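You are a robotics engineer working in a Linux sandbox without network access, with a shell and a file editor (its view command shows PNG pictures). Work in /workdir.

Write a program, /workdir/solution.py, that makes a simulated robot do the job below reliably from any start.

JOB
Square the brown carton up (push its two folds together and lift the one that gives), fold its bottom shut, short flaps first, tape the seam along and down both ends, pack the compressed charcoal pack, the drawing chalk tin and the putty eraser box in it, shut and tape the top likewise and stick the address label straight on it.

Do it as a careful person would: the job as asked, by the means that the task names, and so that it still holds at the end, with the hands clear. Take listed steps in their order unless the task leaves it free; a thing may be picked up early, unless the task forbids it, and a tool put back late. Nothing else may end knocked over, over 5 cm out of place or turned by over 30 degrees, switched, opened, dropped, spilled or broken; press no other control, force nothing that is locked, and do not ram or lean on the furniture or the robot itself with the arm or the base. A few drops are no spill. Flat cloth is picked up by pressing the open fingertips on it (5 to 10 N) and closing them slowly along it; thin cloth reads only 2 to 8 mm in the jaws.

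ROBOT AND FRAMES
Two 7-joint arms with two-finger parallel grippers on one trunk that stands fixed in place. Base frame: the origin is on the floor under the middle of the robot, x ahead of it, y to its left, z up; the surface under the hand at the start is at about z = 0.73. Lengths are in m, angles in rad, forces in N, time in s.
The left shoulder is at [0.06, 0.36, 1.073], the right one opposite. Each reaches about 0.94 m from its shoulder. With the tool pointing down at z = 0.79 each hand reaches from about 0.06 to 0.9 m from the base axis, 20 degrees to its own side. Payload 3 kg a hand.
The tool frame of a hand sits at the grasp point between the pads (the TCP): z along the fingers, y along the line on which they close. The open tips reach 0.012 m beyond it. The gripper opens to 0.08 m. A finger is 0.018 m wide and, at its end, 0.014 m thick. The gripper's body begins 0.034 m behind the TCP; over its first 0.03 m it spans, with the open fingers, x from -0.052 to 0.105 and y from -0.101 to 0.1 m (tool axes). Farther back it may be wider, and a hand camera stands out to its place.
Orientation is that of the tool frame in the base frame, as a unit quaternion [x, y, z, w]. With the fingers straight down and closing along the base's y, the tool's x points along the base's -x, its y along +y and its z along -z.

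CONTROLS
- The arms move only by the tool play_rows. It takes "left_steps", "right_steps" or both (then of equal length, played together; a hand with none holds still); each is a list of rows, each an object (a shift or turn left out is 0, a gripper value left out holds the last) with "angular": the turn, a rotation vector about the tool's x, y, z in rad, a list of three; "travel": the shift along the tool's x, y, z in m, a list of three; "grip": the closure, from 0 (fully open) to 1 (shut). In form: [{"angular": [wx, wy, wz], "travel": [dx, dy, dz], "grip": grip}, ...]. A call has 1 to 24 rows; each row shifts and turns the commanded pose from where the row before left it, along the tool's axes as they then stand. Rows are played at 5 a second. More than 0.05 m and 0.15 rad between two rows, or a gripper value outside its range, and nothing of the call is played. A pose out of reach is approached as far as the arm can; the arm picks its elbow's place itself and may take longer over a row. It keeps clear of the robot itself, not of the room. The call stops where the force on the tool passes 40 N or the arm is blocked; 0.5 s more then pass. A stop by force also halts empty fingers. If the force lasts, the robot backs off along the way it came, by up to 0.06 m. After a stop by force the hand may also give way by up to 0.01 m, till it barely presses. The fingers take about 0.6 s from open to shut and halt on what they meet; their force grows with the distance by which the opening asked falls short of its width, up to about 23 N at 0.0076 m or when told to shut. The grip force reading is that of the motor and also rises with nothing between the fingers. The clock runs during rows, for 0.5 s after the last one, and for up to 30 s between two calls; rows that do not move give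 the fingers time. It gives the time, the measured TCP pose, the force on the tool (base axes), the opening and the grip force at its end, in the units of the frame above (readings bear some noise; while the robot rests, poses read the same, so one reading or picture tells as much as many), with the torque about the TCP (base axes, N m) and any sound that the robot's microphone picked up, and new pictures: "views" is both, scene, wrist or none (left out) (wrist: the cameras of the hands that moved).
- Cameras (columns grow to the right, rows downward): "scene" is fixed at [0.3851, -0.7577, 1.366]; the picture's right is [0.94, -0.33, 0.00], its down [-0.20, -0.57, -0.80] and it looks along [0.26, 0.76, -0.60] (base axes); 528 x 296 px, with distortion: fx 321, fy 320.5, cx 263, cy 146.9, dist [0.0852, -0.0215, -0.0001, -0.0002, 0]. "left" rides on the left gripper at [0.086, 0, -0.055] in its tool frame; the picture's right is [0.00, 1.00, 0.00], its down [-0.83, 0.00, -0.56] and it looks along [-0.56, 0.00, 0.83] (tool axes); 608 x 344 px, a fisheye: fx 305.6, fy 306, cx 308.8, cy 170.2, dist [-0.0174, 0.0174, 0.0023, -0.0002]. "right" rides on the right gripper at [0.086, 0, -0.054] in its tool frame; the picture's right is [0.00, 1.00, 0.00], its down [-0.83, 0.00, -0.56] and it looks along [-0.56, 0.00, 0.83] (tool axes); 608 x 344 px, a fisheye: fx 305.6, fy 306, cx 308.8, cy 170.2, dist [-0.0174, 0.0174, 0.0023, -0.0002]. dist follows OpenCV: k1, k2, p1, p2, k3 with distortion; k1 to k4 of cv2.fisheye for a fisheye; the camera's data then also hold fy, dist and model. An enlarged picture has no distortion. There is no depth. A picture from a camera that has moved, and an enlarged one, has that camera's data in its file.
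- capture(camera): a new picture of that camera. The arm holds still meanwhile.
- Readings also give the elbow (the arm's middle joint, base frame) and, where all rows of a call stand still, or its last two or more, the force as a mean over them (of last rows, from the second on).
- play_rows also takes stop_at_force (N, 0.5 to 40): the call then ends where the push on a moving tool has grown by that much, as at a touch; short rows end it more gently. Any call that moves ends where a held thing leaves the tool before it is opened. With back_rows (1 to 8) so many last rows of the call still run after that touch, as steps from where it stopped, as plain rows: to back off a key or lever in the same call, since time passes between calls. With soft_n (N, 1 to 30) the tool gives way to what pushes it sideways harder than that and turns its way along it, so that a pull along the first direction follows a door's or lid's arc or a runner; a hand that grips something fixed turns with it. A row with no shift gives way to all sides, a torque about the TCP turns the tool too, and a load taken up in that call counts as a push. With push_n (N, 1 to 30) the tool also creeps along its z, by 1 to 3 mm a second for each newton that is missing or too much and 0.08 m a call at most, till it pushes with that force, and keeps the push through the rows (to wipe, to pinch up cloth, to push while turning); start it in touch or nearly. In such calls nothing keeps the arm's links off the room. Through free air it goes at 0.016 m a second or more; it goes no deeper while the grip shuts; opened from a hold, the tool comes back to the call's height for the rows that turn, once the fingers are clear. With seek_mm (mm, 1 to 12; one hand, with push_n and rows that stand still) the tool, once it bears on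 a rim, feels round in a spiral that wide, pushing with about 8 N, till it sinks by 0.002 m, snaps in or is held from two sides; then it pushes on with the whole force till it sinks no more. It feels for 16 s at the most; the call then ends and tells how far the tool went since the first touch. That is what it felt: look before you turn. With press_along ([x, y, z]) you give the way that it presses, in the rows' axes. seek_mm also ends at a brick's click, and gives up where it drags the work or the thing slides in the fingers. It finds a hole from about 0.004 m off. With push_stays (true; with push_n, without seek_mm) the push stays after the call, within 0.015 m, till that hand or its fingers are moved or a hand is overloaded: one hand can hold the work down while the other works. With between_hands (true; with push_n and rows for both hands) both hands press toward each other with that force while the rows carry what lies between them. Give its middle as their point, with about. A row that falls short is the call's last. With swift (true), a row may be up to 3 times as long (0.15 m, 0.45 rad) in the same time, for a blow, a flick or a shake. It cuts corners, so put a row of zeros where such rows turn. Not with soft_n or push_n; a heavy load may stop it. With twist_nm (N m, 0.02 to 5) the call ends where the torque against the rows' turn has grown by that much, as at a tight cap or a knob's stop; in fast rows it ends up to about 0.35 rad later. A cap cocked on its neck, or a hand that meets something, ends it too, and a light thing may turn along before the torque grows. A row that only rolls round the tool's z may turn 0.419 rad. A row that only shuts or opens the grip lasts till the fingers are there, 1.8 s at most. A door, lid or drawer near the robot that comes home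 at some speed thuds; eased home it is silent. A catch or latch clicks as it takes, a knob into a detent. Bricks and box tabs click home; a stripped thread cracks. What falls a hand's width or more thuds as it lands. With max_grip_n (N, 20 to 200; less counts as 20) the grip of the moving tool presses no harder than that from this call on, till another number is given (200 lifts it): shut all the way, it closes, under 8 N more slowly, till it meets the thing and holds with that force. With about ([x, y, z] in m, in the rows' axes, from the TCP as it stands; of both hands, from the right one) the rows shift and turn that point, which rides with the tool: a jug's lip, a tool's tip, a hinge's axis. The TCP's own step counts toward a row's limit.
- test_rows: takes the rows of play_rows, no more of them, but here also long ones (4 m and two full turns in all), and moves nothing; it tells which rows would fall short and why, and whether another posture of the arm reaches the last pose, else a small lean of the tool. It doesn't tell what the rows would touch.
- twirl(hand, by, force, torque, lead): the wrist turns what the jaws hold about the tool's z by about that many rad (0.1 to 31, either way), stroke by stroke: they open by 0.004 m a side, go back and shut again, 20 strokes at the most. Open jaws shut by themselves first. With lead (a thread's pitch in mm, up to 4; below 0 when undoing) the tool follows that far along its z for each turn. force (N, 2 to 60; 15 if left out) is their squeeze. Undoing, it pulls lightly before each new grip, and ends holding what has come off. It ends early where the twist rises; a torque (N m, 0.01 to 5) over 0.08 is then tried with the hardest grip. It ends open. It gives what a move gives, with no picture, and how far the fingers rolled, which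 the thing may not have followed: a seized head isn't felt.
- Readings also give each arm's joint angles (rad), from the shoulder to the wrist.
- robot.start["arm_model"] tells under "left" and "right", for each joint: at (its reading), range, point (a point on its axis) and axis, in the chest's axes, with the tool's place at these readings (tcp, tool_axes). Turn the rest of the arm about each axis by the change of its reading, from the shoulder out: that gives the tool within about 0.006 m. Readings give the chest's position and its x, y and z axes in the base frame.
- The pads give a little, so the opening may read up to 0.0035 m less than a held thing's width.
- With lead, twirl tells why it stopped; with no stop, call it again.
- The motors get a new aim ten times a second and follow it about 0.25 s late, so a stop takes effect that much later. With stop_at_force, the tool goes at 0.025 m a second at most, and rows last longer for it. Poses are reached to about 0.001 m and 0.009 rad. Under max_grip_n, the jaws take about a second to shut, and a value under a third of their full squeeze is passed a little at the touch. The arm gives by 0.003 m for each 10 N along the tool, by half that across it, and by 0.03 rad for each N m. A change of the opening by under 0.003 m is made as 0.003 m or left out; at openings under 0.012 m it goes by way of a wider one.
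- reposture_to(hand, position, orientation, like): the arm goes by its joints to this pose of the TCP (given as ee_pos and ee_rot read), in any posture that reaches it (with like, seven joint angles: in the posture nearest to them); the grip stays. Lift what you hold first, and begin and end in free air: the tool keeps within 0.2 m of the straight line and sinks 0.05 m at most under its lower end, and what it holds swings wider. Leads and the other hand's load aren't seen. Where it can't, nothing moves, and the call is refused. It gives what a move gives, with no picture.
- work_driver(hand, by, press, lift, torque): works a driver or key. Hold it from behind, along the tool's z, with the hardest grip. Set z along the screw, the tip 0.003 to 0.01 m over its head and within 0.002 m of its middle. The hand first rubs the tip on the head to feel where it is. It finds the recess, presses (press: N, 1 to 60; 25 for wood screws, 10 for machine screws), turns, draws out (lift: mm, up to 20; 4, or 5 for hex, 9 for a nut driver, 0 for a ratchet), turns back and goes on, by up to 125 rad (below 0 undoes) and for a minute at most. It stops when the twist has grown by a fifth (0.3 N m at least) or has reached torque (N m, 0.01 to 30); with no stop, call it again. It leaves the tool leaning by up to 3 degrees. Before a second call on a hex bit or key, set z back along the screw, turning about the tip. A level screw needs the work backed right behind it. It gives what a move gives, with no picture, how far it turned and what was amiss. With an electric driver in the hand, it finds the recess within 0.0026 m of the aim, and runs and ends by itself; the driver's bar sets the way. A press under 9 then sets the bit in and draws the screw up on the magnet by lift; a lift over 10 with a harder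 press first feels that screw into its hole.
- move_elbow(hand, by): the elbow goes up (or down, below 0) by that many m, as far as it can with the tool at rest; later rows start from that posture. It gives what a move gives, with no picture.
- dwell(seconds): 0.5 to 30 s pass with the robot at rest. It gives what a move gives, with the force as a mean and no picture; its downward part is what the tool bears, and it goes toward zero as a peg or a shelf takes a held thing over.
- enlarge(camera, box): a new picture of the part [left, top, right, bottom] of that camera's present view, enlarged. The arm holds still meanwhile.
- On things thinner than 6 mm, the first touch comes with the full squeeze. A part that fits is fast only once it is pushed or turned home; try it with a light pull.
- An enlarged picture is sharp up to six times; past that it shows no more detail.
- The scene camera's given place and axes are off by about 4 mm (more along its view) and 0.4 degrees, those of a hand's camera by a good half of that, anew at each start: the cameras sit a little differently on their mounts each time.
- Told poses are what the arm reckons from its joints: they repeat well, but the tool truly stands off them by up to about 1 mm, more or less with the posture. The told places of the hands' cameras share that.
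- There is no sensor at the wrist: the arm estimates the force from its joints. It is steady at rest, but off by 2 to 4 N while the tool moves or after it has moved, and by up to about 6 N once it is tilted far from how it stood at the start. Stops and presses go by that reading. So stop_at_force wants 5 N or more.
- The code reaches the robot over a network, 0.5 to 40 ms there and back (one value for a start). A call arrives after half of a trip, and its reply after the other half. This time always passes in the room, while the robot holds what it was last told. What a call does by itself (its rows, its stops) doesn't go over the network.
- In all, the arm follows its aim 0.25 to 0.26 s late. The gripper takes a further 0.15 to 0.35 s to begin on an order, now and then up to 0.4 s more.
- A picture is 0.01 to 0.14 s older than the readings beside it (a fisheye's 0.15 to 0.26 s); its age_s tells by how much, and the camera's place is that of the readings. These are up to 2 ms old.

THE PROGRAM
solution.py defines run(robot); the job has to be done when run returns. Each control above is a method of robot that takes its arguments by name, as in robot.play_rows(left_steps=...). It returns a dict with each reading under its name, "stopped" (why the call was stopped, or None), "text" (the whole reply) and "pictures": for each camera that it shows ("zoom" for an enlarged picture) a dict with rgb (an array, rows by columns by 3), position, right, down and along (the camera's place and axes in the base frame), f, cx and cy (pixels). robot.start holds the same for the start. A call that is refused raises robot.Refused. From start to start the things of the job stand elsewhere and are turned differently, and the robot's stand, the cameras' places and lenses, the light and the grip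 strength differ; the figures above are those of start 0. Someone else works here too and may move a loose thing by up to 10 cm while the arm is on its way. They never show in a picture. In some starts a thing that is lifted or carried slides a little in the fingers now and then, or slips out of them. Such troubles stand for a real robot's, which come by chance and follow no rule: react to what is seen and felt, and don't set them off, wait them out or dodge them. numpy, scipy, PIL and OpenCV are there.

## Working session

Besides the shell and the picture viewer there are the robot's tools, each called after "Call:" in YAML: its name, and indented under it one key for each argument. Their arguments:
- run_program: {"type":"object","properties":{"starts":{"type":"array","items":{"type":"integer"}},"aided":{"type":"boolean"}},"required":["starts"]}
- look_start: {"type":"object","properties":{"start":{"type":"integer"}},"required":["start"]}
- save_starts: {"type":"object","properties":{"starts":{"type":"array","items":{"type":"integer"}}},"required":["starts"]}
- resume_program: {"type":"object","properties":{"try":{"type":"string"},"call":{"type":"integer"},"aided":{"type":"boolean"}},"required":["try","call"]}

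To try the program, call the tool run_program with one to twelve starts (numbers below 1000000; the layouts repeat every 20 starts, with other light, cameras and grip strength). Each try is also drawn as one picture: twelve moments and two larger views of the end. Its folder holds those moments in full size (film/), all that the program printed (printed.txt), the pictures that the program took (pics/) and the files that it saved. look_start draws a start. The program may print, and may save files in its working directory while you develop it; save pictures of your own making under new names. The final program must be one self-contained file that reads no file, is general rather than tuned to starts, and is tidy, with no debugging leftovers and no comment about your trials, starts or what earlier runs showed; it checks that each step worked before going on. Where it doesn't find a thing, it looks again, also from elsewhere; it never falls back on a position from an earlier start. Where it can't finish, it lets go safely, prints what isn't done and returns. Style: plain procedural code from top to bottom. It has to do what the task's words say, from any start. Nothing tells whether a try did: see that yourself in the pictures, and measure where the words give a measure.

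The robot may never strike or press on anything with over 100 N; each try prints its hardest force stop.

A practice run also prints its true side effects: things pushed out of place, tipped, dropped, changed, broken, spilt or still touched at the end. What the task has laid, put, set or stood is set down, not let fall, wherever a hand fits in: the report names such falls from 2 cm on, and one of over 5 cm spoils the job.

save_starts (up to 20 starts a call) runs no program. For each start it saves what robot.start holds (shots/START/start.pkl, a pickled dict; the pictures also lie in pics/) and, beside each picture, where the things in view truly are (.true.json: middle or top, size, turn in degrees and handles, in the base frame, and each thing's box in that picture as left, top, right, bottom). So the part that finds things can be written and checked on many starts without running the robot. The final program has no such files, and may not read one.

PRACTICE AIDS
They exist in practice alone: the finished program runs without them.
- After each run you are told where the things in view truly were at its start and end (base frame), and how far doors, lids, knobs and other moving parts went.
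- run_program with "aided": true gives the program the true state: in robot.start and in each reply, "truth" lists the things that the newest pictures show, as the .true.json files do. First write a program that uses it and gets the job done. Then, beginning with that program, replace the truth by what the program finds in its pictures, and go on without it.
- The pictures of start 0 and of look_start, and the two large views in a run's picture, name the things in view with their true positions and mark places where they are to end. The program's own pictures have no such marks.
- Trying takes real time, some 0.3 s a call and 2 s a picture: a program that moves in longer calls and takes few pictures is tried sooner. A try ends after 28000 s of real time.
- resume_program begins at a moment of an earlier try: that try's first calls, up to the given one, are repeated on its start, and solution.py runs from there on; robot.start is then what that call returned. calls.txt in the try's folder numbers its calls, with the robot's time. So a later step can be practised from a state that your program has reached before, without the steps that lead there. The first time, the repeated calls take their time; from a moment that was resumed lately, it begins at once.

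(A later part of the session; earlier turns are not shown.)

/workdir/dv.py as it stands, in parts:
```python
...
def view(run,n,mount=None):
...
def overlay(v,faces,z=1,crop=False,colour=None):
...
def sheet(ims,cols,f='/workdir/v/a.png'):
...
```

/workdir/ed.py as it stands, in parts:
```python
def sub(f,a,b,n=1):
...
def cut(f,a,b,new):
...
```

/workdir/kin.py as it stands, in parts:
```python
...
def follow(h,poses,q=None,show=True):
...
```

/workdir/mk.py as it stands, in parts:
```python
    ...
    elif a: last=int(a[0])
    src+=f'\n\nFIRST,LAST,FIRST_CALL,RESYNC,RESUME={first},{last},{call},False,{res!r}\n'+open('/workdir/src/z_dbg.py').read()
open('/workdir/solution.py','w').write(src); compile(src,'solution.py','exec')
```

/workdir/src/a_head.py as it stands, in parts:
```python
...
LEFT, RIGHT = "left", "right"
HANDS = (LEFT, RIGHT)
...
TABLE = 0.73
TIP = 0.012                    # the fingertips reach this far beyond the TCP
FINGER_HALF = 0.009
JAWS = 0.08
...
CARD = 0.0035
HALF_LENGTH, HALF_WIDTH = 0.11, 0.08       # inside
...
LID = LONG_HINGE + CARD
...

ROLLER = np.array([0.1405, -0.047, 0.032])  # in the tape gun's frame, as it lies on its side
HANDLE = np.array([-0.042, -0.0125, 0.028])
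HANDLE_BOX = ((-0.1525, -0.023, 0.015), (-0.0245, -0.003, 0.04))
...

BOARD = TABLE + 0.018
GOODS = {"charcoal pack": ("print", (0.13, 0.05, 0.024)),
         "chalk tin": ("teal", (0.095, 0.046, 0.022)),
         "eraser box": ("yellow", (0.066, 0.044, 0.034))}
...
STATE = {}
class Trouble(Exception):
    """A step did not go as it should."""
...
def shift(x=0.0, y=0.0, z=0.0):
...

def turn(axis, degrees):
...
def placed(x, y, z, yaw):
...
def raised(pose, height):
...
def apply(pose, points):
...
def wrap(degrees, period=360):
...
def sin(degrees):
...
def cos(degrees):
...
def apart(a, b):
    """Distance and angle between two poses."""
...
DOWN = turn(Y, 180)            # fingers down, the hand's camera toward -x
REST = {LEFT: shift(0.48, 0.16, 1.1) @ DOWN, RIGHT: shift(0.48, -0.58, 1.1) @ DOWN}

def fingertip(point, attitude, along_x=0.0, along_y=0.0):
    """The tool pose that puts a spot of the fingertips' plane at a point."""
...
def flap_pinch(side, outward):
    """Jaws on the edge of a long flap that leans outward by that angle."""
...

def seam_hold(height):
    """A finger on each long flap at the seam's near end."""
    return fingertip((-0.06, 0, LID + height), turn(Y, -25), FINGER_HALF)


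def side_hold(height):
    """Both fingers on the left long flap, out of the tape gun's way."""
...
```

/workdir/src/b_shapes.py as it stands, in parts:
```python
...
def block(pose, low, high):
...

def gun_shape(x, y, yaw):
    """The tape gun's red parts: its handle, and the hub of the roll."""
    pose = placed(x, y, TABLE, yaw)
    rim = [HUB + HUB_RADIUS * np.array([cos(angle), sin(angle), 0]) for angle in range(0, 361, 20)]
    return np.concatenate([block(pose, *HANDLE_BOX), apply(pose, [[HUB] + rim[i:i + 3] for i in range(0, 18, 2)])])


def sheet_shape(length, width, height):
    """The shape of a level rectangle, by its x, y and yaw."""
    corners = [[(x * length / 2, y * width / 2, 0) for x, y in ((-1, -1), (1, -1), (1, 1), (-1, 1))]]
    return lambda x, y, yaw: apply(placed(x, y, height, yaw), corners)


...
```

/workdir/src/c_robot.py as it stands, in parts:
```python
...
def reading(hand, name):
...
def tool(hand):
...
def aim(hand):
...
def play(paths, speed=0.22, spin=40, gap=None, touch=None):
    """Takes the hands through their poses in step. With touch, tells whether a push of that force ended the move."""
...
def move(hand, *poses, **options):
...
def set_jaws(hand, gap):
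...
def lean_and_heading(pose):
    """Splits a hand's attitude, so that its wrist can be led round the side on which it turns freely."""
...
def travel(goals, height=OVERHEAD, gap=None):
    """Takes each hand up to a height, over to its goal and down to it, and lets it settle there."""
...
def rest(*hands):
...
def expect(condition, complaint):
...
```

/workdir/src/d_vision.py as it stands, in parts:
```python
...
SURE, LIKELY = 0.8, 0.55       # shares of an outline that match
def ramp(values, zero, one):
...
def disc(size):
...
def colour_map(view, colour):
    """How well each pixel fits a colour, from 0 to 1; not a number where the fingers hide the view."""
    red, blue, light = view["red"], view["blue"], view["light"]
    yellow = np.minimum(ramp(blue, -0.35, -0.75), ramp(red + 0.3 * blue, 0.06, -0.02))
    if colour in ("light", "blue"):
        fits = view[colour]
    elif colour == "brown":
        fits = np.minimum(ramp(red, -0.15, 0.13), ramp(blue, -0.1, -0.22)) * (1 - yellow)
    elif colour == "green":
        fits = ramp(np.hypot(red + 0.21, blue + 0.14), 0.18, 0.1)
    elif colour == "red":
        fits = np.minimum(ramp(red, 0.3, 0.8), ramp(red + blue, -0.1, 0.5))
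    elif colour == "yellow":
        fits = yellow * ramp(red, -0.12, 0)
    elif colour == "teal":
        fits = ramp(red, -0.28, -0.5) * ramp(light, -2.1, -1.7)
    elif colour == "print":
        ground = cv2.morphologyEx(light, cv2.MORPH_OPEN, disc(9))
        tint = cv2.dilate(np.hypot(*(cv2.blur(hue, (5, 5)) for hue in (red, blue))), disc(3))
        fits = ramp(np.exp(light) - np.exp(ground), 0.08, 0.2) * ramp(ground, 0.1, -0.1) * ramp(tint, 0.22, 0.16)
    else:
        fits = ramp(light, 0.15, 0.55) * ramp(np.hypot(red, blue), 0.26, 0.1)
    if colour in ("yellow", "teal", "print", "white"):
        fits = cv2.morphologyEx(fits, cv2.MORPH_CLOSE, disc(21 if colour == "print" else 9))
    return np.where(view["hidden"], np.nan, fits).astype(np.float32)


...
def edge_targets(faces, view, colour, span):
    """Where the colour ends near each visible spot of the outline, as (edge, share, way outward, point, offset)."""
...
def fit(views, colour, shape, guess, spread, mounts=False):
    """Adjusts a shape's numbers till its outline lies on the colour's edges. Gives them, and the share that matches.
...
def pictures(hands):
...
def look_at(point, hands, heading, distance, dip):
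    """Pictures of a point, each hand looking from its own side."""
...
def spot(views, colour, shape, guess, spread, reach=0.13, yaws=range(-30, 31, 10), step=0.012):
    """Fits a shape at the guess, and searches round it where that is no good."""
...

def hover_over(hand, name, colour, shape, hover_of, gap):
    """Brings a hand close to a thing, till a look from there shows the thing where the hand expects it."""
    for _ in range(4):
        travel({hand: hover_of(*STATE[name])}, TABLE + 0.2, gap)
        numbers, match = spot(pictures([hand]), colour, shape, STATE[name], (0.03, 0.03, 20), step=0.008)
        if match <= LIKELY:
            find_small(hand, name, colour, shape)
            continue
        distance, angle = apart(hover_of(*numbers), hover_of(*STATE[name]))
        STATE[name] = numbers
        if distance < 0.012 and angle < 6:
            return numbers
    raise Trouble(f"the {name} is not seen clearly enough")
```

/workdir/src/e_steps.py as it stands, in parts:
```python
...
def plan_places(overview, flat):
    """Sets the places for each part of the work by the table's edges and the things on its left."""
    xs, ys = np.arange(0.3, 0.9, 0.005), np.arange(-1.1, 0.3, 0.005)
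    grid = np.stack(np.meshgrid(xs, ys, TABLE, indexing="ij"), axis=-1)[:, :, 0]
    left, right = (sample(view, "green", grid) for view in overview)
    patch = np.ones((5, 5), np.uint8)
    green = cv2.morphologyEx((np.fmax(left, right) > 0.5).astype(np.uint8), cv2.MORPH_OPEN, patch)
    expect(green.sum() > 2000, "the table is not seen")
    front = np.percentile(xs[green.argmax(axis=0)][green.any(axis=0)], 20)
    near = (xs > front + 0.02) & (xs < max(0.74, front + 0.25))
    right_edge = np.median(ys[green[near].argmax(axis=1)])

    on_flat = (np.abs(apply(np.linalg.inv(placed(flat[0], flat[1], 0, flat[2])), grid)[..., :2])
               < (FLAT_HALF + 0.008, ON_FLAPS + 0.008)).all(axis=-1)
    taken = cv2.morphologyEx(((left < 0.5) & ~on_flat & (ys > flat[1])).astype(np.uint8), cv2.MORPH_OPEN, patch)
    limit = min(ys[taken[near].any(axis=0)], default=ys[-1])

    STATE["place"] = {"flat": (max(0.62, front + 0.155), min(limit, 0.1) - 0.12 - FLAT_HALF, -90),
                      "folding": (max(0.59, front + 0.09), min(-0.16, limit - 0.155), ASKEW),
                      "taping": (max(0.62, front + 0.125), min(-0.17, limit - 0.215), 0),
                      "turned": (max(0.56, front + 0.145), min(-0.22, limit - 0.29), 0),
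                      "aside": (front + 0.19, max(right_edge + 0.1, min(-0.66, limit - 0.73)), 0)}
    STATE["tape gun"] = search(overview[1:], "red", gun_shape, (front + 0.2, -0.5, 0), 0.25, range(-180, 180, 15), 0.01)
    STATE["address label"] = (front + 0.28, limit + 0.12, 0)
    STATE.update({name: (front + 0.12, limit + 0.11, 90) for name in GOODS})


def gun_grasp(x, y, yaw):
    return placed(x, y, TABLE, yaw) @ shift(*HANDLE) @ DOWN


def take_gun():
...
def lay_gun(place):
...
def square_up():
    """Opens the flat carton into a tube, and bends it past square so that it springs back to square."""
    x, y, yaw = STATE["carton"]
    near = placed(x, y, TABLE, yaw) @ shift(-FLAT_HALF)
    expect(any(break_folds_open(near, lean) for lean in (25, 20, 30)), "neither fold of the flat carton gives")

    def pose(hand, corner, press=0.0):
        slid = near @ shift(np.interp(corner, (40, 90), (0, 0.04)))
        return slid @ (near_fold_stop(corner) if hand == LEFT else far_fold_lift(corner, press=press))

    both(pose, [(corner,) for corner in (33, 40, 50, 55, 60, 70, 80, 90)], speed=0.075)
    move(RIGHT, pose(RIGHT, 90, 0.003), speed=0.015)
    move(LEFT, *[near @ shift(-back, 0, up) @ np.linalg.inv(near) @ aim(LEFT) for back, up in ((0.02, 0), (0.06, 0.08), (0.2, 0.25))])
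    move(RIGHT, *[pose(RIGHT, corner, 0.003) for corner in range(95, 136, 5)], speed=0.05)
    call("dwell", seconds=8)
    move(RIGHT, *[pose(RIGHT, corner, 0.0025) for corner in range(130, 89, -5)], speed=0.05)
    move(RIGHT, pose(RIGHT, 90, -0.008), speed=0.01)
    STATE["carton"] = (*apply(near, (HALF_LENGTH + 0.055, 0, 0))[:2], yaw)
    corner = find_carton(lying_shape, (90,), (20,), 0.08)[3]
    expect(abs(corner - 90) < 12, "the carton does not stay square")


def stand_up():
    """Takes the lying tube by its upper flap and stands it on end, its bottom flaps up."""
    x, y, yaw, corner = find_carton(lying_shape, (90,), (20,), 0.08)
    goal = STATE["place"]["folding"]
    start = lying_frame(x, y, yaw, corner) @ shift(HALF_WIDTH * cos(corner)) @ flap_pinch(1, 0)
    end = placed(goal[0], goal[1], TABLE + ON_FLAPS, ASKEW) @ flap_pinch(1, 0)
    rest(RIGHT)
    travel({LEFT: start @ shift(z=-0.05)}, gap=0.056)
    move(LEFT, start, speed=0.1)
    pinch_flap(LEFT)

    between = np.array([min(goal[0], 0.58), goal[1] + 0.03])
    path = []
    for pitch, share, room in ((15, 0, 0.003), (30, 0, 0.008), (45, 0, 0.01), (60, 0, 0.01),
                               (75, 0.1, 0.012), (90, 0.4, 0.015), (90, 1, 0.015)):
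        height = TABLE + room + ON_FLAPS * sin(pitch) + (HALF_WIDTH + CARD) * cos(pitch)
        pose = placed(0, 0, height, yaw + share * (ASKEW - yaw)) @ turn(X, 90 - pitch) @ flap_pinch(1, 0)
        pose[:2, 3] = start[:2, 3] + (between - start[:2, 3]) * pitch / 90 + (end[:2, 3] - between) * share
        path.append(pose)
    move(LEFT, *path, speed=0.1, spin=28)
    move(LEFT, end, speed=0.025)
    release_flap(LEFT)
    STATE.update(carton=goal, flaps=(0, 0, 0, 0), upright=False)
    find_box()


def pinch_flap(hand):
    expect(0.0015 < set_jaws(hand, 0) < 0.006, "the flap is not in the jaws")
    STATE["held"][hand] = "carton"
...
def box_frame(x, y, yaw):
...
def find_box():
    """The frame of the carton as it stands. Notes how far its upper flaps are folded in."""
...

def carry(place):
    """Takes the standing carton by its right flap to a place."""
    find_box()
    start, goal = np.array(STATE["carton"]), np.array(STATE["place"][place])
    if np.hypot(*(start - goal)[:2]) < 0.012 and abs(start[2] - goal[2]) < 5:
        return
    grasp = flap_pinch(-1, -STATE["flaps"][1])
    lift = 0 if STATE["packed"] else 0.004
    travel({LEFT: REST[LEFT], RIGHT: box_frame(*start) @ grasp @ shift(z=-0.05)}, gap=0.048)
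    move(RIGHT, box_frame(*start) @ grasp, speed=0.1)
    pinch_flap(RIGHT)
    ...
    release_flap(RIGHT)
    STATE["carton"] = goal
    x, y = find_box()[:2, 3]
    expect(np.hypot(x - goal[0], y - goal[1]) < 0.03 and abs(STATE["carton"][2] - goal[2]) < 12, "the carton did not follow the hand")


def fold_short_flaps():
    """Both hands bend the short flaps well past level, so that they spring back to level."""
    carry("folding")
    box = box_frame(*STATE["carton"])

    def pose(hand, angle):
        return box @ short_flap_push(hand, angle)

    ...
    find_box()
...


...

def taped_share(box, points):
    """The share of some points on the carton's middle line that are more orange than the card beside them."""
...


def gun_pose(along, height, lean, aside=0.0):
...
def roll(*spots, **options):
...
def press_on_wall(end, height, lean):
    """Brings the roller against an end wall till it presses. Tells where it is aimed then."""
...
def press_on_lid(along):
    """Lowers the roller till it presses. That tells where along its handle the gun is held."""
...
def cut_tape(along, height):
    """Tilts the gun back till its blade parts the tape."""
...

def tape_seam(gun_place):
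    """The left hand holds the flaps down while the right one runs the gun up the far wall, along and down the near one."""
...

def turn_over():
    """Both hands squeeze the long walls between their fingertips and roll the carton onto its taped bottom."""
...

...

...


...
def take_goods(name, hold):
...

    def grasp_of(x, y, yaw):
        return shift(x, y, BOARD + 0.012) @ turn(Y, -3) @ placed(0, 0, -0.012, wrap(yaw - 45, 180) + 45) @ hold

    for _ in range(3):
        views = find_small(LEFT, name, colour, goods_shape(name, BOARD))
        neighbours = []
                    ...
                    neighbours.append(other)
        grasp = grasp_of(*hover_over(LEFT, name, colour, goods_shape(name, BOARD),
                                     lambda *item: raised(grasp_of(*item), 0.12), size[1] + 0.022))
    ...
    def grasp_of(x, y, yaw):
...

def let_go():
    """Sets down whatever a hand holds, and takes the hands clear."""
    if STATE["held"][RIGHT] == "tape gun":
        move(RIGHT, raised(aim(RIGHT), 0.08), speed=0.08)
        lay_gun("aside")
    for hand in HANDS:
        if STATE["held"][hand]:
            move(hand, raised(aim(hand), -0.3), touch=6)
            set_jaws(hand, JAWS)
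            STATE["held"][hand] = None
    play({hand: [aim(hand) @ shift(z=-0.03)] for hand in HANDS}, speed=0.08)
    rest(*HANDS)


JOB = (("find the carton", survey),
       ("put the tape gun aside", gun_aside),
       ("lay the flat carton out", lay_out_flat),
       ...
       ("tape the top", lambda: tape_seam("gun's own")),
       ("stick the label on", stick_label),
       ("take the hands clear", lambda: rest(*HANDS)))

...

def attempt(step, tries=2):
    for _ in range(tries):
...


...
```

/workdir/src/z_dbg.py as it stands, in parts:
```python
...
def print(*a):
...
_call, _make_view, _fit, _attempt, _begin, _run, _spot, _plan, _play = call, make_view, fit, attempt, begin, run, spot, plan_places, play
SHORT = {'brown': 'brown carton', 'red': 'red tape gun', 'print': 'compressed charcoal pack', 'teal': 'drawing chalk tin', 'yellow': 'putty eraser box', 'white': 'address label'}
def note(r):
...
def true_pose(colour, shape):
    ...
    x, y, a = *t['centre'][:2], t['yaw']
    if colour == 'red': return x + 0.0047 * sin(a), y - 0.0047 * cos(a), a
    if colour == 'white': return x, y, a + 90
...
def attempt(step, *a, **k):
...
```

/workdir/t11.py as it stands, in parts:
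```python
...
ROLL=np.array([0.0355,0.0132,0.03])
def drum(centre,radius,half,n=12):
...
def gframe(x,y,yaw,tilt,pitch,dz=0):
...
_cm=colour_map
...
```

View /workdir/v/a.png

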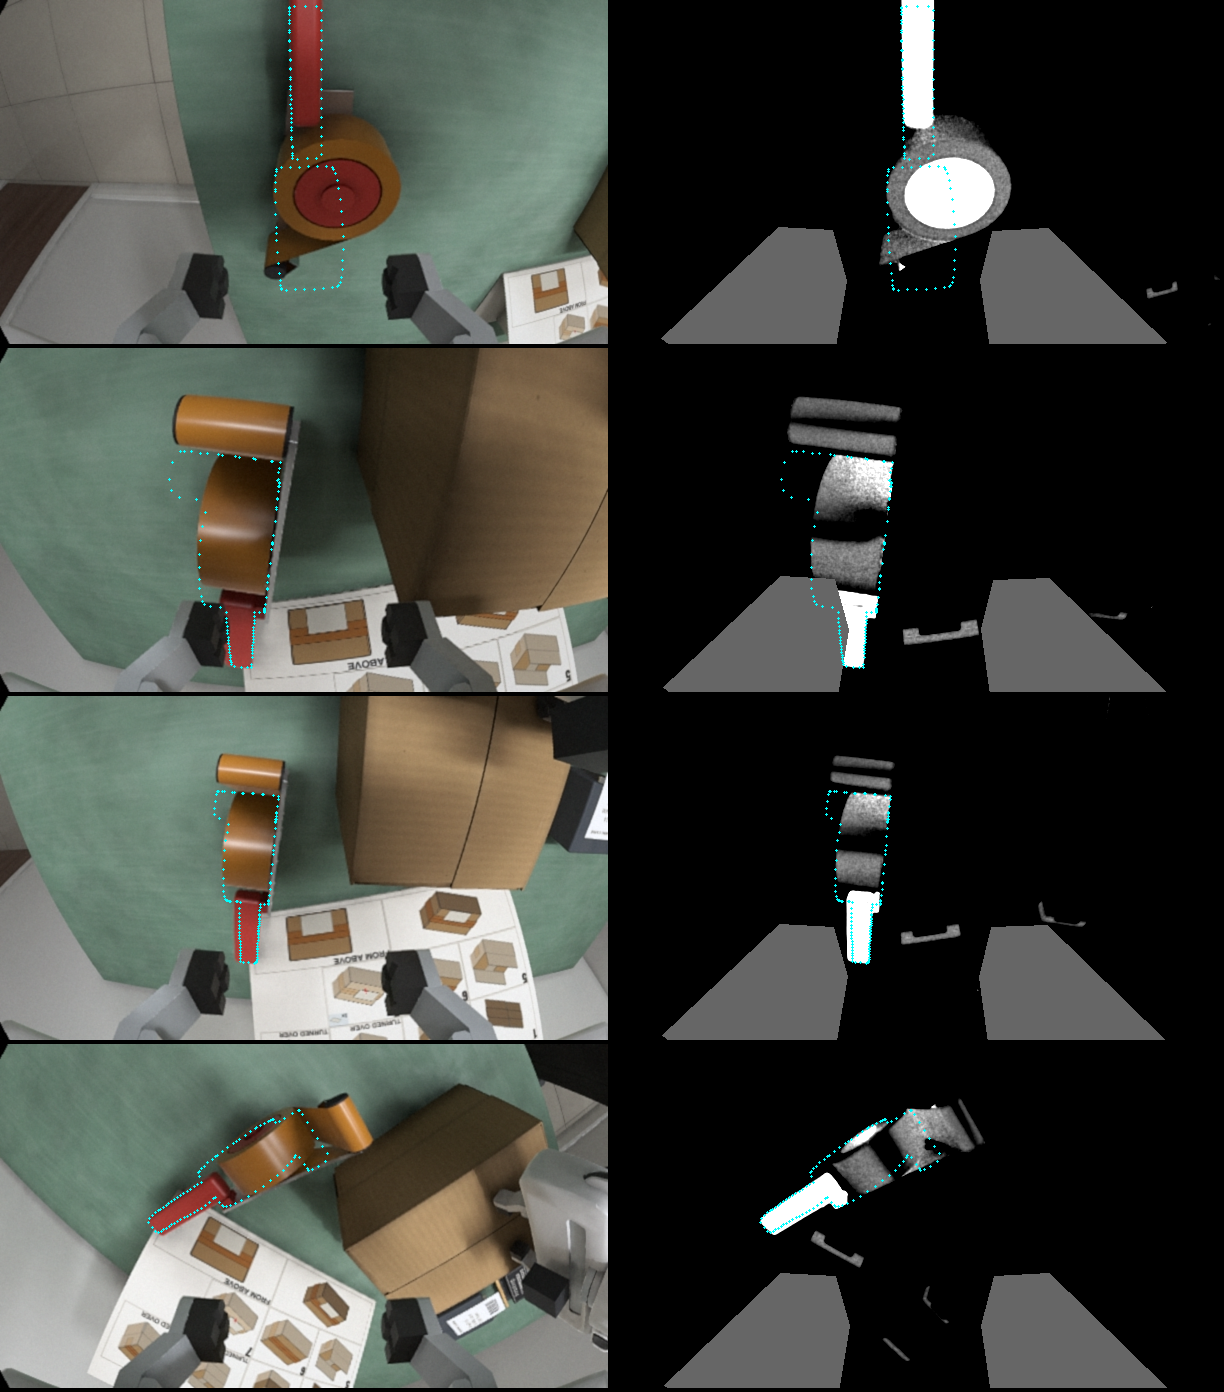

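```bash
cd /workdir && cat > t12.py <<'EOF'
exec(open('dv.py').read())
ims=[]
for run,n in (('075_start7',121),('075_start7',135),('075_start7',137),('075_start7',139),('071_start11',119),('075_start4',114)):
    v=view(run,n); a=v['red']-v['blue']
    m=np.clip((a-0.5)/1.2,0,1); ims+=[np.ascontiguousarray(v['rgb'][:,:,::-1]),cv2.applyColorMap((m*255).astype(np.uint8),cv2.COLORMAP_JET)]
ims=[cv2.resize(i,None,fx=0.6,fy=0.6,interpolation=cv2.INTER_AREA) for i in ims]
sheet(ims,4)
EOF
python3 t12.py
```

```text
(no output)
```

View /workdir/v/a.png

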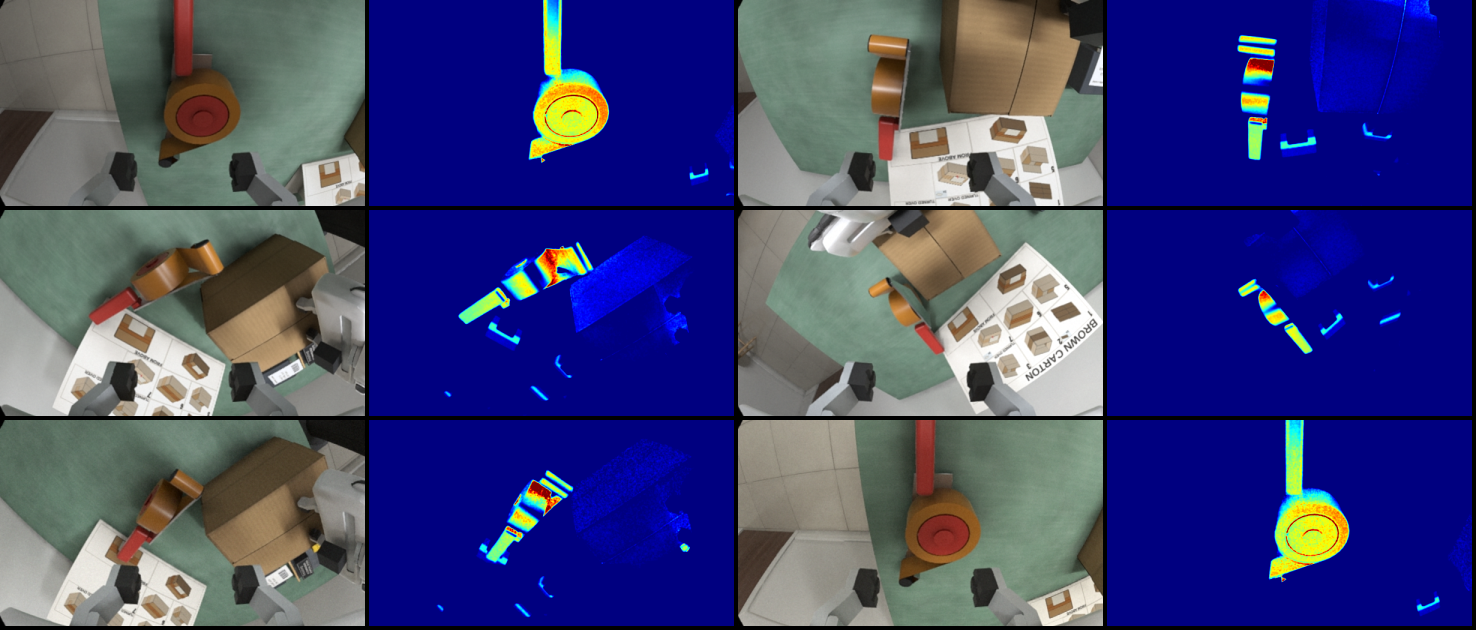

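```bash
cd /workdir && cat > t13.py <<'EOF'
__name__='x'
exec(open('t11.py').read())
def colour_map(view,colour):
    if colour!='orange': return _cm(view,colour)
    f=cv2.morphologyEx(ramp(view['red']-view['blue'],0.6,0.9),cv2.MORPH_CLOSE,disc(15))
    return np.where(view['hidden'],np.nan,f).astype(np.float32)
def whole(x,y,yaw,tilt,pitch,zc=0,hw=24,rx=0,ry=0):
    P=gframe(x,y,yaw,tilt,pitch); h=hw/1000; dz=zc/1000*Z; R=ROLLER*[1,1,0]+ROLL*[0,0,1]+[rx/1000,ry/1000,0]
    a,b=R+0.012*np.array([0.76,0.65,0]),ROLL+0.055*np.array([0.76,0.65,0])
    return np.concatenate([block(P,*HANDLE_BOX),apply(P,drum(ROLL+dz,0.055,h,9)),apply(P,drum(R+dz,0.012,h,3)),apply(P,[[a-h*Z+dz,b-h*Z+dz,b+h*Z+dz,a+h*Z+dz]])])
vs=[view('075_start7',n) for n in (133,135,137,139)]
r=fit(vs,'orange',whole,(0.751,-0.398,171,-90,-8,0,24,0,0),(0.03,0.03,20,3,15,3,3,3,3)); print(r)
ims=[overlay(v,whole(*r[0]),2,True) for v in vs]
for run,ns in (('075_start7',(121,133,135,137,139,(135,137))),('071_start11',(119,)),('075_start4',(114,146))):
    for n in ns:
        V=[view(run,k) for k in np.atleast_1d(n)]; v=V[0]; t=v['truth'].get('red tape gun'); out=[]
        for tilt,pitch in ((0,0),(180,0),(-90,-10),(-90,20),(-90,180)):
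            g=(*(t['centre'][:2] if t else (0.75,-0.38)),0,tilt,pitch)
            out.append(spot(V,'orange',whole,g,(0.03,0.03,20,3,15),0.15,range(-180,180,15),0.012))
        best=max(out,key=lambda r:r[1]); print(run,n,[round(r[1],2) for r in out],best[0].round(3))
        if n in(121,119,146): ims.append(overlay(v,whole(*best[0]),1,True))
sheet(ims,4)
EOF
python3 t13.py
```

```text
(array([  0.7457,  -0.3999, 171.0502, -90.9963,  -2.7774,  -2.8406,  21.3007,  -3.1915,  -2.8103]), np.float64(0.7400869284862642))
075_start7 121 [np.float64(0.72), np.float64(0.45), np.float64(0.55), np.float64(0.43), np.float64(0.45)] [ 0.607 -0.721 -0.013  0.002  0.351]
075_start7 133 [np.float64(0.32), np.float64(0.26), np.float64(0.52), np.float64(0.77), np.float64(0.74)] [   0.754   -0.4   -189.033  -89.585   -0.191]
075_start7 135 [np.float64(0.26), np.float64(0.24), np.float64(0.69), np.float64(0.54), np.float64(0.63)] [  0.748  -0.401 170.368 -88.442  -3.401]
075_start7 137 [np.float64(0.52), np.float64(0.33), np.float64(0.5), np.float64(0.62), np.float64(0.42)] [  0.737  -0.39   -4.688 -79.234  52.397]
075_start7 139 [np.float64(0.38), np.float64(0.54), np.float64(0.65), np.float64(0.31), np.float64(0.49)] [  0.749  -0.397 168.833 -89.586  -3.834]
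075_start7 (135, 137) [np.float64(0.16), np.float64(0.23), np.float64(0.65), np.float64(0.47), np.float64(0.39)] [  0.748  -0.4   170.807 -88.264  -3.393]
071_start11 119 [np.float64(0.26), np.float64(0.27), np.float64(0.57), np.float64(0.26), np.float64(0.44)] [   0.788   -0.371 -166.994  -92.651  -10.034]
075_start4 114 [np.float64(0.14), np.float64(0.24), np.float64(0.47), np.float64(0.02), np.float64(0.13)] [   0.83    -0.385 -110.418 -101.43   -13.454]
075_start4 146 [np.float64(0.0), np.float64(0.27), np.float64(0.49), np.float64(0.13), np.float64(0.17)] [   0.847   -0.375 -108.649 -100.785  -14.68 ]
```

View /workdir/v/a.png

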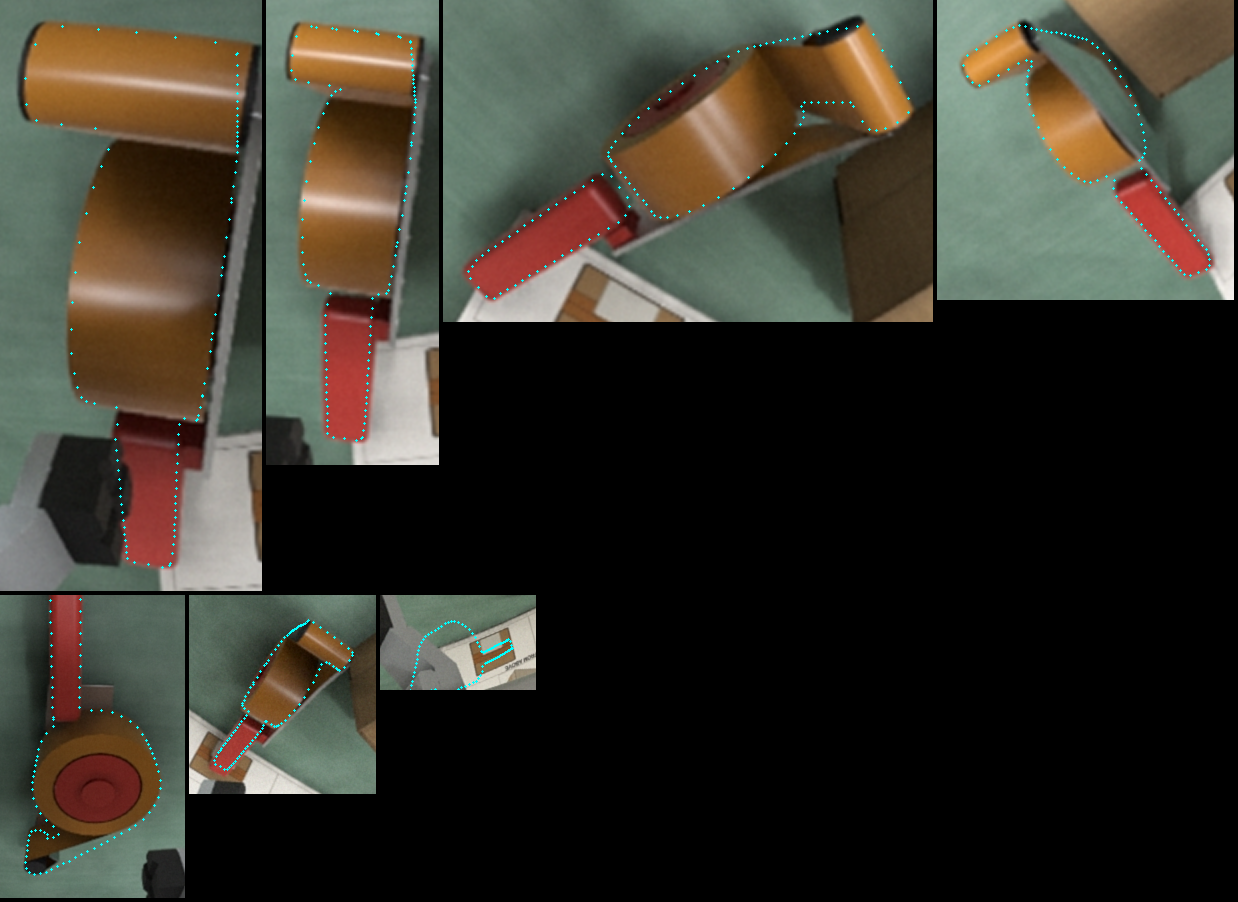

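```bash
cd /workdir && ls runs/076_start4 runs/076_start4/pics | head -30; cat x.py
```

```text
runs/076_start4:
a.png
al.png
ar.png
b.png
bl.png
br.png
calls.txt
dbg.txt
film
film.png
log.txt
pics
printed.txt
solution.py

runs/076_start4/pics:
149_scene.json
149_scene.png
150_zoom.json
150_zoom.png
151_left.json
151_left.png
152_right.json
152_right.png
154_zoom.json
154_zoom.png
155_left.json
155_left.png
156_right.json
def gun_in_hand(tag):
    zoom(tag, apply(tool(RIGHT),(0,0,0))-[0,0,0.08], 0.25)
    snap(tag+'l',LEFT); snap(tag+'r',RIGHT)
    g=DBG['T'].get('red tape gun'); print(tag,g, reading(RIGHT,'moment'), reading(RIGHT,'opening'), tool(RIGHT)[:3,3])
def experiment():
    gun_in_hand('a')
    STATE['gun grip']=shift(*HANDLE) @ DOWN
    move(RIGHT,gun_pose(0.08, 0.03, 0, 0.12),gun_pose(0.145, 0.03, 0))
    gun_in_hand('b')
```

```bash
cd /workdir && cp -r src src_075 && cat > p.py <<'EOF'
from ed import *
cut(A,'ROLLER = np','BOARD = TABLE','''ROLL_RADIUS, ROLL_HALF = 0.055, 0.023      # the tape gun's frame is in the middle of its roll, z toward the hub
ROLL_HEIGHT = 0.027            # while the gun lies on its side
HUB_RADIUS, ROLLER_RADIUS = 0.037, 0.012
ROLLER = np.array([0.105, -0.0602, 0.005])
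HANDLE = np.array([-0.0775, -0.0257, 0.001])
HANDLE_BOX = ((-0.188, -0.0362, -0.012), (-0.06, -0.0162, 0.013))
GUN_RESTS = ((0, 0), (180, 0), (-90, 0), (-90, 30), (-90, 180))     # tilt and pitch
TAPE_END = 0.046               # how far the tape runs down each end

''')
sub(A,'''def seam_hold(height):
    """A finger on each long flap at the seam's near end."""
    return fingertip((-0.06, 0, LID + height), turn(Y, -25), FINGER_HALF)''','''def seam_hold(height, along=-0.06):
    """A finger on each long flap, beside the seam."""
    return fingertip((along, 0, LID + height), turn(Y, -25), FINGER_HALF)''')
sub(A,"REST = {LEFT:","GUN_GRIP = shift(*HANDLE) @ DOWN\nREST = {LEFT:")
cut(B,'def gun_shape','def sheet_shape','''def drum(middle, radius, half, sides):
    rim = np.array([(radius * cos(angle), radius * sin(angle), 0) for angle in np.linspace(0, 360, sides + 1)])
    mantle = [(a - half * Z, b - half * Z, b + half * Z, a + half * Z) for a, b in zip(rim, rim[1:])]
    ends = [np.vstack([0 * Z, rim[i:i + 3]]) + end * half * Z for i in range(0, sides, 2) for end in (-1, 1)]
    return np.concatenate([mantle, ends]) + middle


def gun_frame(x, y, yaw, tilt=0, pitch=0):
    """tilt turns the tape gun off its side, and pitch turns it about the axis of its roll."""
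    height = ROLL_RADIUS * abs(sin(tilt)) + ROLL_HEIGHT * abs(cos(tilt))
    return placed(x, y, TABLE + height, yaw) @ turn(X, tilt) @ turn(Z, pitch)


GUN_RED = np.concatenate([block(shift(), *HANDLE_BOX), drum(ROLL_HALF * Z, HUB_RADIUS, 0.001, 18)])
GUN_WHOLE = np.concatenate([block(shift(), *HANDLE_BOX), drum(0, ROLL_RADIUS, ROLL_HALF, 18),
                            drum(ROLLER * (1, 1, 0), ROLLER_RADIUS, ROLL_HALF, 6),
                            block(placed(0.042, 0.036, 0, -50), (0, 0, -ROLL_HALF), (0.112, 0.0005, ROLL_HALF))])


def gun_shape(x, y, yaw):
    """The handle and the hub of the tape gun, as it lies on its side."""
    return apply(gun_frame(x, y, yaw), GUN_RED)


def fallen_gun_shape(*numbers):
    return apply(gun_frame(*numbers), GUN_WHOLE)


''')
sub(D,'''    elif colour == "yellow":''','''    elif colour == "orange":
        fits = cv2.morphologyEx(ramp(red - blue, 0.6, 0.9), cv2.MORPH_CLOSE, disc(15))
    elif colour == "yellow":''')
sub(D,'''def hover_over(''','''def find_gun():
    """The tape gun's x, y, yaw, tilt and pitch, however it has come to rest."""
    views = []
    for heading, distance, reach in ((20, 0.4, 0.15), (80, 0.45, 0.25), (50, 0.55, 0.4)):
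        views = views[-1:] + look_at((*STATE["tape gun"][:2], TABLE + 0.03), [RIGHT], heading, distance, 60)
        numbers, match = spot(views[-1:], "red", gun_shape, STATE["tape gun"], (0.03, 0.03, 20), reach, range(-180, 180, 15))
        if match > SURE:
            STATE["tape gun"] = numbers
            return (*numbers, 0, 0)
        if len(views) > 1:
            numbers, match = max((spot(views, "orange", fallen_gun_shape, (*STATE["tape gun"], *lie), (0.03, 0.03, 20, 3, 15),
                                       reach, range(-180, 180, 15)) for lie in GUN_RESTS), key=lambda found: found[1])
            if match > 0.45:
                STATE["tape gun"] = numbers[:3]
                return numbers
    raise Trouble("the tape gun is not to be seen")


def hover_over(''')
sub(S,'''                      "turned": (''','''                      "packing": (max(0.56, front + 0.08), min(-0.17, limit - 0.22), 0),
                      "turned": (''')
sub(S,'''"aside": (front + 0.19, max(right_edge + 0.1, min(-0.66, limit - 0.73)), 0)}''','''"aside": (front + 0.225, max(right_edge + 0.113, min(-0.647, limit - 0.717)), 0)}''')
sub(S,"return placed(x, y, TABLE, yaw) @ shift(*HANDLE) @ DOWN","return gun_frame(x, y, yaw) @ GUN_GRIP")
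sub(S,"range(95, 136, 5)","np.linspace(95, 139, 10)")
sub(S,'''def taped_share(''','''def slide_carton(goal):
    """Draws the carton along under two fingertips on its shut flaps."""
    start = box_frame(*STATE["carton"])
    travel({LEFT: start @ seam_hold(0.06, 0), RIGHT: REST[RIGHT]}, gap=0.064)
    move(LEFT, start @ seam_hold(-0.007, 0), box_frame(*goal) @ seam_hold(-0.007, 0), box_frame(*goal) @ seam_hold(0.06, 0),
         speed=0.04, spin=15)
    STATE["carton"] = goal
    find_box()


def set_gun_right(x, y, yaw, tilt, pitch):
    """Takes a fallen tape gun to the free part of the table and turns it toward the way it should lie."""
    standing = abs(sin(tilt)) > 0.7
    frame = gun_frame(x, y, yaw, tilt)
    heading = wrap(yaw, 180)
    point = frame[:3, 3] + (ROLL_RADIUS - TIP) * Z if standing else apply(frame, HANDLE)
    grasp = placed(*point, heading) @ DOWN
    travel({RIGHT: raised(grasp, 0.06)}, gap=JAWS)
    expect(not move(RIGHT, grasp, touch=12), "the hand met something over the fallen tape gun")
    expect(set_jaws(RIGHT, 0) > 0.015, "the fallen tape gun is not in the jaws")
    STATE["held"][RIGHT] = "tape gun"

    tip = 52 if standing else 80 * (cos(tilt) < 0)
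    swing = (0 if cos(yaw + pitch - heading) > 0 else 110) - heading
    clearing = np.add(STATE["place"]["aside"][:2], (0, 0.12))
    end = gun_frame(*clearing, yaw + swing, tilt + tip) @ np.linalg.inv(frame) @ grasp
    end = raised(end, max(0, TABLE + 0.105 * sin(tip) - 0.034 * cos(tip) - end[2, 3]))
    move(RIGHT, raised(grasp, 0.03), shift(0, clearing[1] - y, 0.03) @ grasp, speed=0.1)
    travel({RIGHT: raised(end, 0.02)}, TABLE + 0.13)
    move(RIGHT, end, touch=10)
    set_jaws(RIGHT, JAWS)
    STATE["held"][RIGHT] = None
    STATE["tape gun"] = (*clearing, yaw + pitch + swing)
    move(RIGHT, aim(RIGHT) @ shift(z=-0.07), speed=0.04)


def ready_gun():
    """Leaves the tape gun on its side, with its handle toward the robot and room round it."""
    for _ in range(5):
        rest(LEFT)
        x, y, yaw, tilt, pitch = find_gun()
        grips = apply(np.linalg.inv(box_frame(*STATE["carton"])) @ gun_frame(x, y, yaw, tilt, pitch), [0 * Z, HANDLE])
        away = np.add(STATE["place"]["packing"], (0, 0.1, 0))
        if (np.abs(grips[:, :2]) < (HALF_LENGTH + 0.125, HALF_WIDTH + 0.125)).all(axis=1).any() \\
                and STATE["carton"][1] < away[1] - 0.03:
            slide_carton(away)
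        elif cos(tilt) < 0.7 or abs(wrap(yaw)) > 110:
            set_gun_right(x, y, yaw, tilt, pitch)
        else:
            return
    raise Trouble("the tape gun cannot be set right")


def taped_share(''')
cut(S,'def tape_seam','def turn_over','''def expect_gun_seated():
    faces = apply(tool(RIGHT) @ np.linalg.inv(GUN_GRIP), GUN_RED)
    match = edge_targets(faces, pictures([RIGHT])[0], "red", 0.006)[-1]
    print("SEATED", match)
    expect(match > LIKELY and reading(RIGHT, "opening") < 0.023, "the tape gun has slid in the jaws")


def run_gun(gun_place):
    """The left hand holds the flaps down while the right one runs the gun up the far wall, along and down the near one."""
    box = box_frame(*STATE["carton"])
    beside = gun_grasp(box[0, 3] + 0.075, box[1, 3] - 0.27, 0)
    travel({LEFT: box @ seam_hold(0.06)}, gap=0.064)
    move(LEFT, box @ seam_hold(-0.007), speed=0.05)
    take_gun()
    STATE["gun grip"] = GUN_GRIP
    move(RIGHT, raised(beside, 0.02), raised(beside, 0.11), gun_pose(0.09, -0.03, 0, 0.22))
    roll((0.145, -0.03, 0, 0.15), (0.145, -0.03, 0), *[(0.135, -TAPE_END, 0)] * 2)
    expect_gun_seated()
    wall = press_on_wall(1, -TAPE_END, 0)
    roll((wall, 0.003, 0), (0.116, 0.012, 0), (0.108, 0.015, 0), (0.103, 0.015, 0), (0.103, 0.015, 0), speed=0.04)
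    press_on_lid(0.103)
    roll((0.06, 0.009, 0), speed=0.04)

    move(LEFT, box @ seam_hold(0.007), speed=0.02)
    move(LEFT, box @ shift(-0.02) @ seam_hold(0.06), box @ shift(y=0.12) @ side_hold(0.06), box @ side_hold(0.02))
    move(LEFT, box @ side_hold(-0.009), speed=0.03)
    roll((0, 0.009, 0), (-0.06, 0.007, 25), (-0.106, 0.004, 62), (-0.121, 0.004, 62), (-0.128, -0.001, 62),
         *[(-0.129, -0.009, 62)] * 2, speed=0.05, spin=23)
    wall = press_on_wall(-1, -0.009, 62)
    roll((wall, -TAPE_END, 62), speed=0.04)
    cut_tape(wall, -TAPE_END)
    STATE["flaps"] = (90, 90, 90, 90)
    move(LEFT, box @ side_hold(0.015), speed=0.05)
    move(LEFT, box @ shift(y=0.1) @ side_hold(0.11))
    move(RIGHT, gun_pose(-0.17, 0.06, 30, 0.2), raised(beside, 0.15), raised(beside, 0.02))
    lay_gun(gun_place)


def seam_is_taped():
    box = find_box()
    seam = [(along, 0, LID) for along in np.arange(-0.1, 0.101, 0.01)]
    end = [(-HALF_LENGTH - CARD, 0, LID - down) for down in np.arange(0.012, 0.036, 0.003)]
    print("SHARES", [taped_share(box, strip) for strip in (seam, end)])
    return min(taped_share(box, strip) for strip in (seam, end)) > 0.9


def tape_seam(gun_place):
    if seam_is_taped():
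        return
    ready_gun()
    if not carton_is_at("taping", 0.025, 12):
        slide_carton(STATE["place"]["taping"])
    run_gun(gun_place)
    expect(seam_is_taped(), "the tape does not cover the seam and its end")


def gun_back():
    ready_gun()
    distance, angle = apart(gun_frame(*STATE["tape gun"]), gun_frame(*STATE["place"]["gun's own"]))
    if distance > 0.02 or angle > 12:
        take_gun()
        lay_gun("gun's own")
        raise Trouble("the tape gun was not in its place")


''')
cut(S,'def carry(place)','    grasp = flap_pinch(-1','''def carton_is_at(place, distance, angle):
    x, y, yaw = np.subtract(STATE["carton"], STATE["place"][place])
    return np.hypot(x, y) < distance and abs(yaw) < angle


def carry(place):
    """Takes the standing carton by its right flap to a place."""
    find_box()
    if carton_is_at(place, 0.012, 5):
        return
    start, goal = np.array(STATE["carton"]), np.array(STATE["place"][place])
''')
cut(S,'    x, y = find_box()[:2, 3]','def fold_short_flaps','''    find_box()
    expect(carton_is_at(place, 0.03, 12), "the carton did not follow the hand")


''')
sub(S,'''    carry("folding")
    box = box_frame(*STATE["carton"])

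    def pose(hand, outward''','''    carry("packing")
    box = box_frame(*STATE["carton"])

    def pose(hand, outward''')
cut(S,'    def grasp_of(x, y, yaw):\n        return shift(x, y, BOARD','    for _ in range(3):\n        views','''    def grasp_of(x, y, yaw):
        return shift(x, y, BOARD + 0.012) @ turn(Y, bank) @ placed(0, 0, -0.012, wrap(yaw - 45, 180) + 45) @ hold

''')
sub(S,'''        grasp = grasp_of(*hover_over(LEFT, name, colour''','''        bank = 3 * np.sign(np.mean([STATE[other][0] for other in GOODS]) - STATE[name][0])     # clears the board's rim
        grasp = grasp_of(*hover_over(LEFT, name, colour''')
cut(S,'def let_go','JOB = (','''def let_go():
    """Sets down whatever a hand holds, and takes the hands clear."""
    if STATE["held"][RIGHT] == "tape gun":
        above = raised(aim(RIGHT), 0.08)
        move(RIGHT, above, shift(y=min(0, STATE["carton"][1] - 0.22 - above[1, 3])) @ above, speed=0.08)
        lay_gun("aside")
    for hand in HANDS:
        if STATE["held"][hand]:
            move(hand, raised(aim(hand), -0.3), touch=6)
            set_jaws(hand, JAWS)
            STATE["held"][hand] = None
    play({hand: [raised(tool(hand), 0.01), raised(tool(hand), 0.01) @ shift(z=-0.03)] for hand in HANDS}, speed=0.08)
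    rest(*HANDS)


''')
sub(S,'''       ("stick the label on", stick_label),''','''       ("stick the label on", stick_label),
       ("put the tape gun back", gun_back),''')
sub(S,"def attempt(step, tries=2):","def attempt(step, tries=3):")
sub('/workdir/src/z_dbg.py',"if colour == 'red': return x + 0.0047 * sin(a), y - 0.0047 * cos(a), a","if colour in ('red', 'orange'): return x + 0.0355 * cos(a) - 0.0085 * sin(a), y + 0.0355 * sin(a) + 0.0085 * cos(a), a")
sub('/workdir/src/z_dbg.py',"'red': 'red tape gun',","'red': 'red tape gun', 'orange': 'red tape gun',")
EOF
cat ed.py; python3 p.py && python3 mk.py && cat > t14.py <<'EOF'
exec(open('dv.py').read()); import kin
def P(T): return (T[:3,3],T[:3,:3])
for cx,cy in ((0.605,-0.61),(0.755,-0.53),(0.7,-0.62)):
  for yaw,tilt,pitch in ((171,-90,0),(0,-90,0),(100,-90,0),(-100,-90,0),(60,-90,180),(10,180,0),(170,180,0),(170,0,0)):
    x,y=0.75,-0.42
    standing=abs(sin(tilt))>0.7; frame=gun_frame(x,y,yaw,tilt); heading=wrap(yaw,180)
    point=frame[:3,3]+(ROLL_RADIUS-TIP)*Z if standing else apply(frame,HANDLE); grasp=placed(*point,heading)@DOWN
    tip=52 if standing else 80*(cos(tilt)<0); swing=(0 if cos(yaw+pitch-heading)>0 else 110)-heading
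    end=gun_frame(cx,cy,yaw+swing,tilt+tip)@np.linalg.inv(frame)@grasp
    lift=max(0,TABLE+0.105*sin(tip)-0.034*cos(tip)-end[2,3]); end=raised(end,lift)
    g2=shift(0,cy-y,0.03)@grasp
    ends=[np.r_[p[:3,3],np.r_[lean_and_heading(p)]] for p in (g2,end)]
    path=[raised(grasp,0.2),grasp,g2]+[shift(*s[:3])@turn(s[3:6],1)@turn(Z,s[6])@DOWN for s in np.linspace(*ends,5)]+[end@shift(z=-0.07)]
    q,w,m=kin.follow('right',[P(t) for t in path],show=False)
    print(cx,cy,yaw,tilt,pitch,'final yaw %.0f lift %.3f err %.3f margin %.2f'%(wrap(yaw+swing+pitch),lift,w,m),apply(end,(0,0,-0.277)).round(2))
EOF
python3 t14.py
```

```text
def sub(f,a,b,n=1):
    s=open(f).read(); assert s.count(a)>=1,(f,a); assert n!=1 or s.count(a)==1,(f,a,s.count(a)); open(f,'w').write(s.replace(a,b))
def cut(f,a,b,new):
    s=open(f).read(); assert s.count(a)==1,(a,s.count(a)); i=s.index(a); j=s.index(b,i+1); open(f,'w').write(s[:i]+new+s[j:])
A,B,C,D,S=('/workdir/src/%s.py'%n for n in ('a_head','b_shapes','c_robot','d_vision','e_steps'))
0.605 -0.61 171 -90 0 final yaw -70 lift 0.000 err 0.000 margin 0.49 [ 0.37 -0.7   0.98]
0.605 -0.61 0 -90 0 final yaw 0 lift 0.000 err 0.000 margin 0.75 [ 0.6  -0.86  0.98]
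0.605 -0.61 100 -90 0 final yaw -70 lift 0.000 err 0.000 margin 0.48 [ 0.37 -0.7   0.98]
0.605 -0.61 -100 -90 0 final yaw -70 lift 0.000 err 0.000 margin 0.48 [ 0.37 -0.7   0.98]
0.605 -0.61 60 -90 180 final yaw -70 lift 0.000 err 0.020 margin 0.43 [ 0.84 -0.52  0.98]
0.605 -0.61 10 180 0 final yaw 0 lift 0.014 err 0.000 margin 0.64 [ 0.53 -0.88  0.88]
0.605 -0.61 170 180 0 final yaw -70 lift 0.014 err 1.269 margin 0.00 [ 0.33 -0.63  0.88]
0.605 -0.61 170 0 0 final yaw -70 lift 0.000 err 0.506 margin 0.00 [ 0.55 -0.55  1.03]
0.755 -0.53 171 -90 0 final yaw -70 lift 0.000 err 0.000 margin 0.39 [ 0.52 -0.62  0.98]
0.755 -0.53 0 -90 0 final yaw 0 lift 0.000 err 0.022 margin 0.21 [ 0.76 -0.78  0.98]
0.755 -0.53 100 -90 0 final yaw -70 lift 0.000 err 0.000 margin 0.39 [ 0.52 -0.62  0.98]
0.755 -0.53 -100 -90 0 final yaw -70 lift 0.000 err 0.000 margin 0.39 [ 0.52 -0.62  0.98]
0.755 -0.53 60 -90 180 final yaw -70 lift 0.000 err 0.170 margin 0.36 [ 0.99 -0.44  0.98]
0.755 -0.53 10 180 0 final yaw 0 lift 0.014 err 0.000 margin 0.37 [ 0.68 -0.8   0.88]
0.755 -0.53 170 180 0 final yaw -70 lift 0.014 err 0.000 margin 0.03 [ 0.48 -0.55  0.88]
0.755 -0.53 170 0 0 final yaw -70 lift 0.000 err 0.000 margin 0.53 [ 0.7  -0.47  1.03]
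0.7 -0.62 171 -90 0 final yaw -70 lift 0.000 err 0.000 margin 0.48 [ 0.46 -0.71  0.98]
0.7 -0.62 0 -90 0 final yaw 0 lift 0.000 err 0.032 margin 0.37 [ 0.7  -0.87  0.98]
0.7 -0.62 100 -90 0 final yaw -70 lift 0.000 err 0.000 margin 0.49 [ 0.46 -0.71  0.98]
0.7 -0.62 -100 -90 0 final yaw -70 lift 0.000 err 0.000 margin 0.49 [ 0.46 -0.71  0.98]
0.7 -0.62 60 -90 180 final yaw -70 lift 0.000 err 0.125 margin 0.37 [ 0.94 -0.53  0.98]
0.7 -0.62 10 180 0 final yaw 0 lift 0.014 err 0.012 margin 0.20 [ 0.62 -0.89  0.88]
0.7 -0.62 170 180 0 final yaw -70 lift 0.014 err 1.178 margin 0.00 [ 0.42 -0.64  0.88]
0.7 -0.62 170 0 0 final yaw -70 lift 0.000 err 0.499 margin 0.00 [ 0.65 -0.56  1.03]
```

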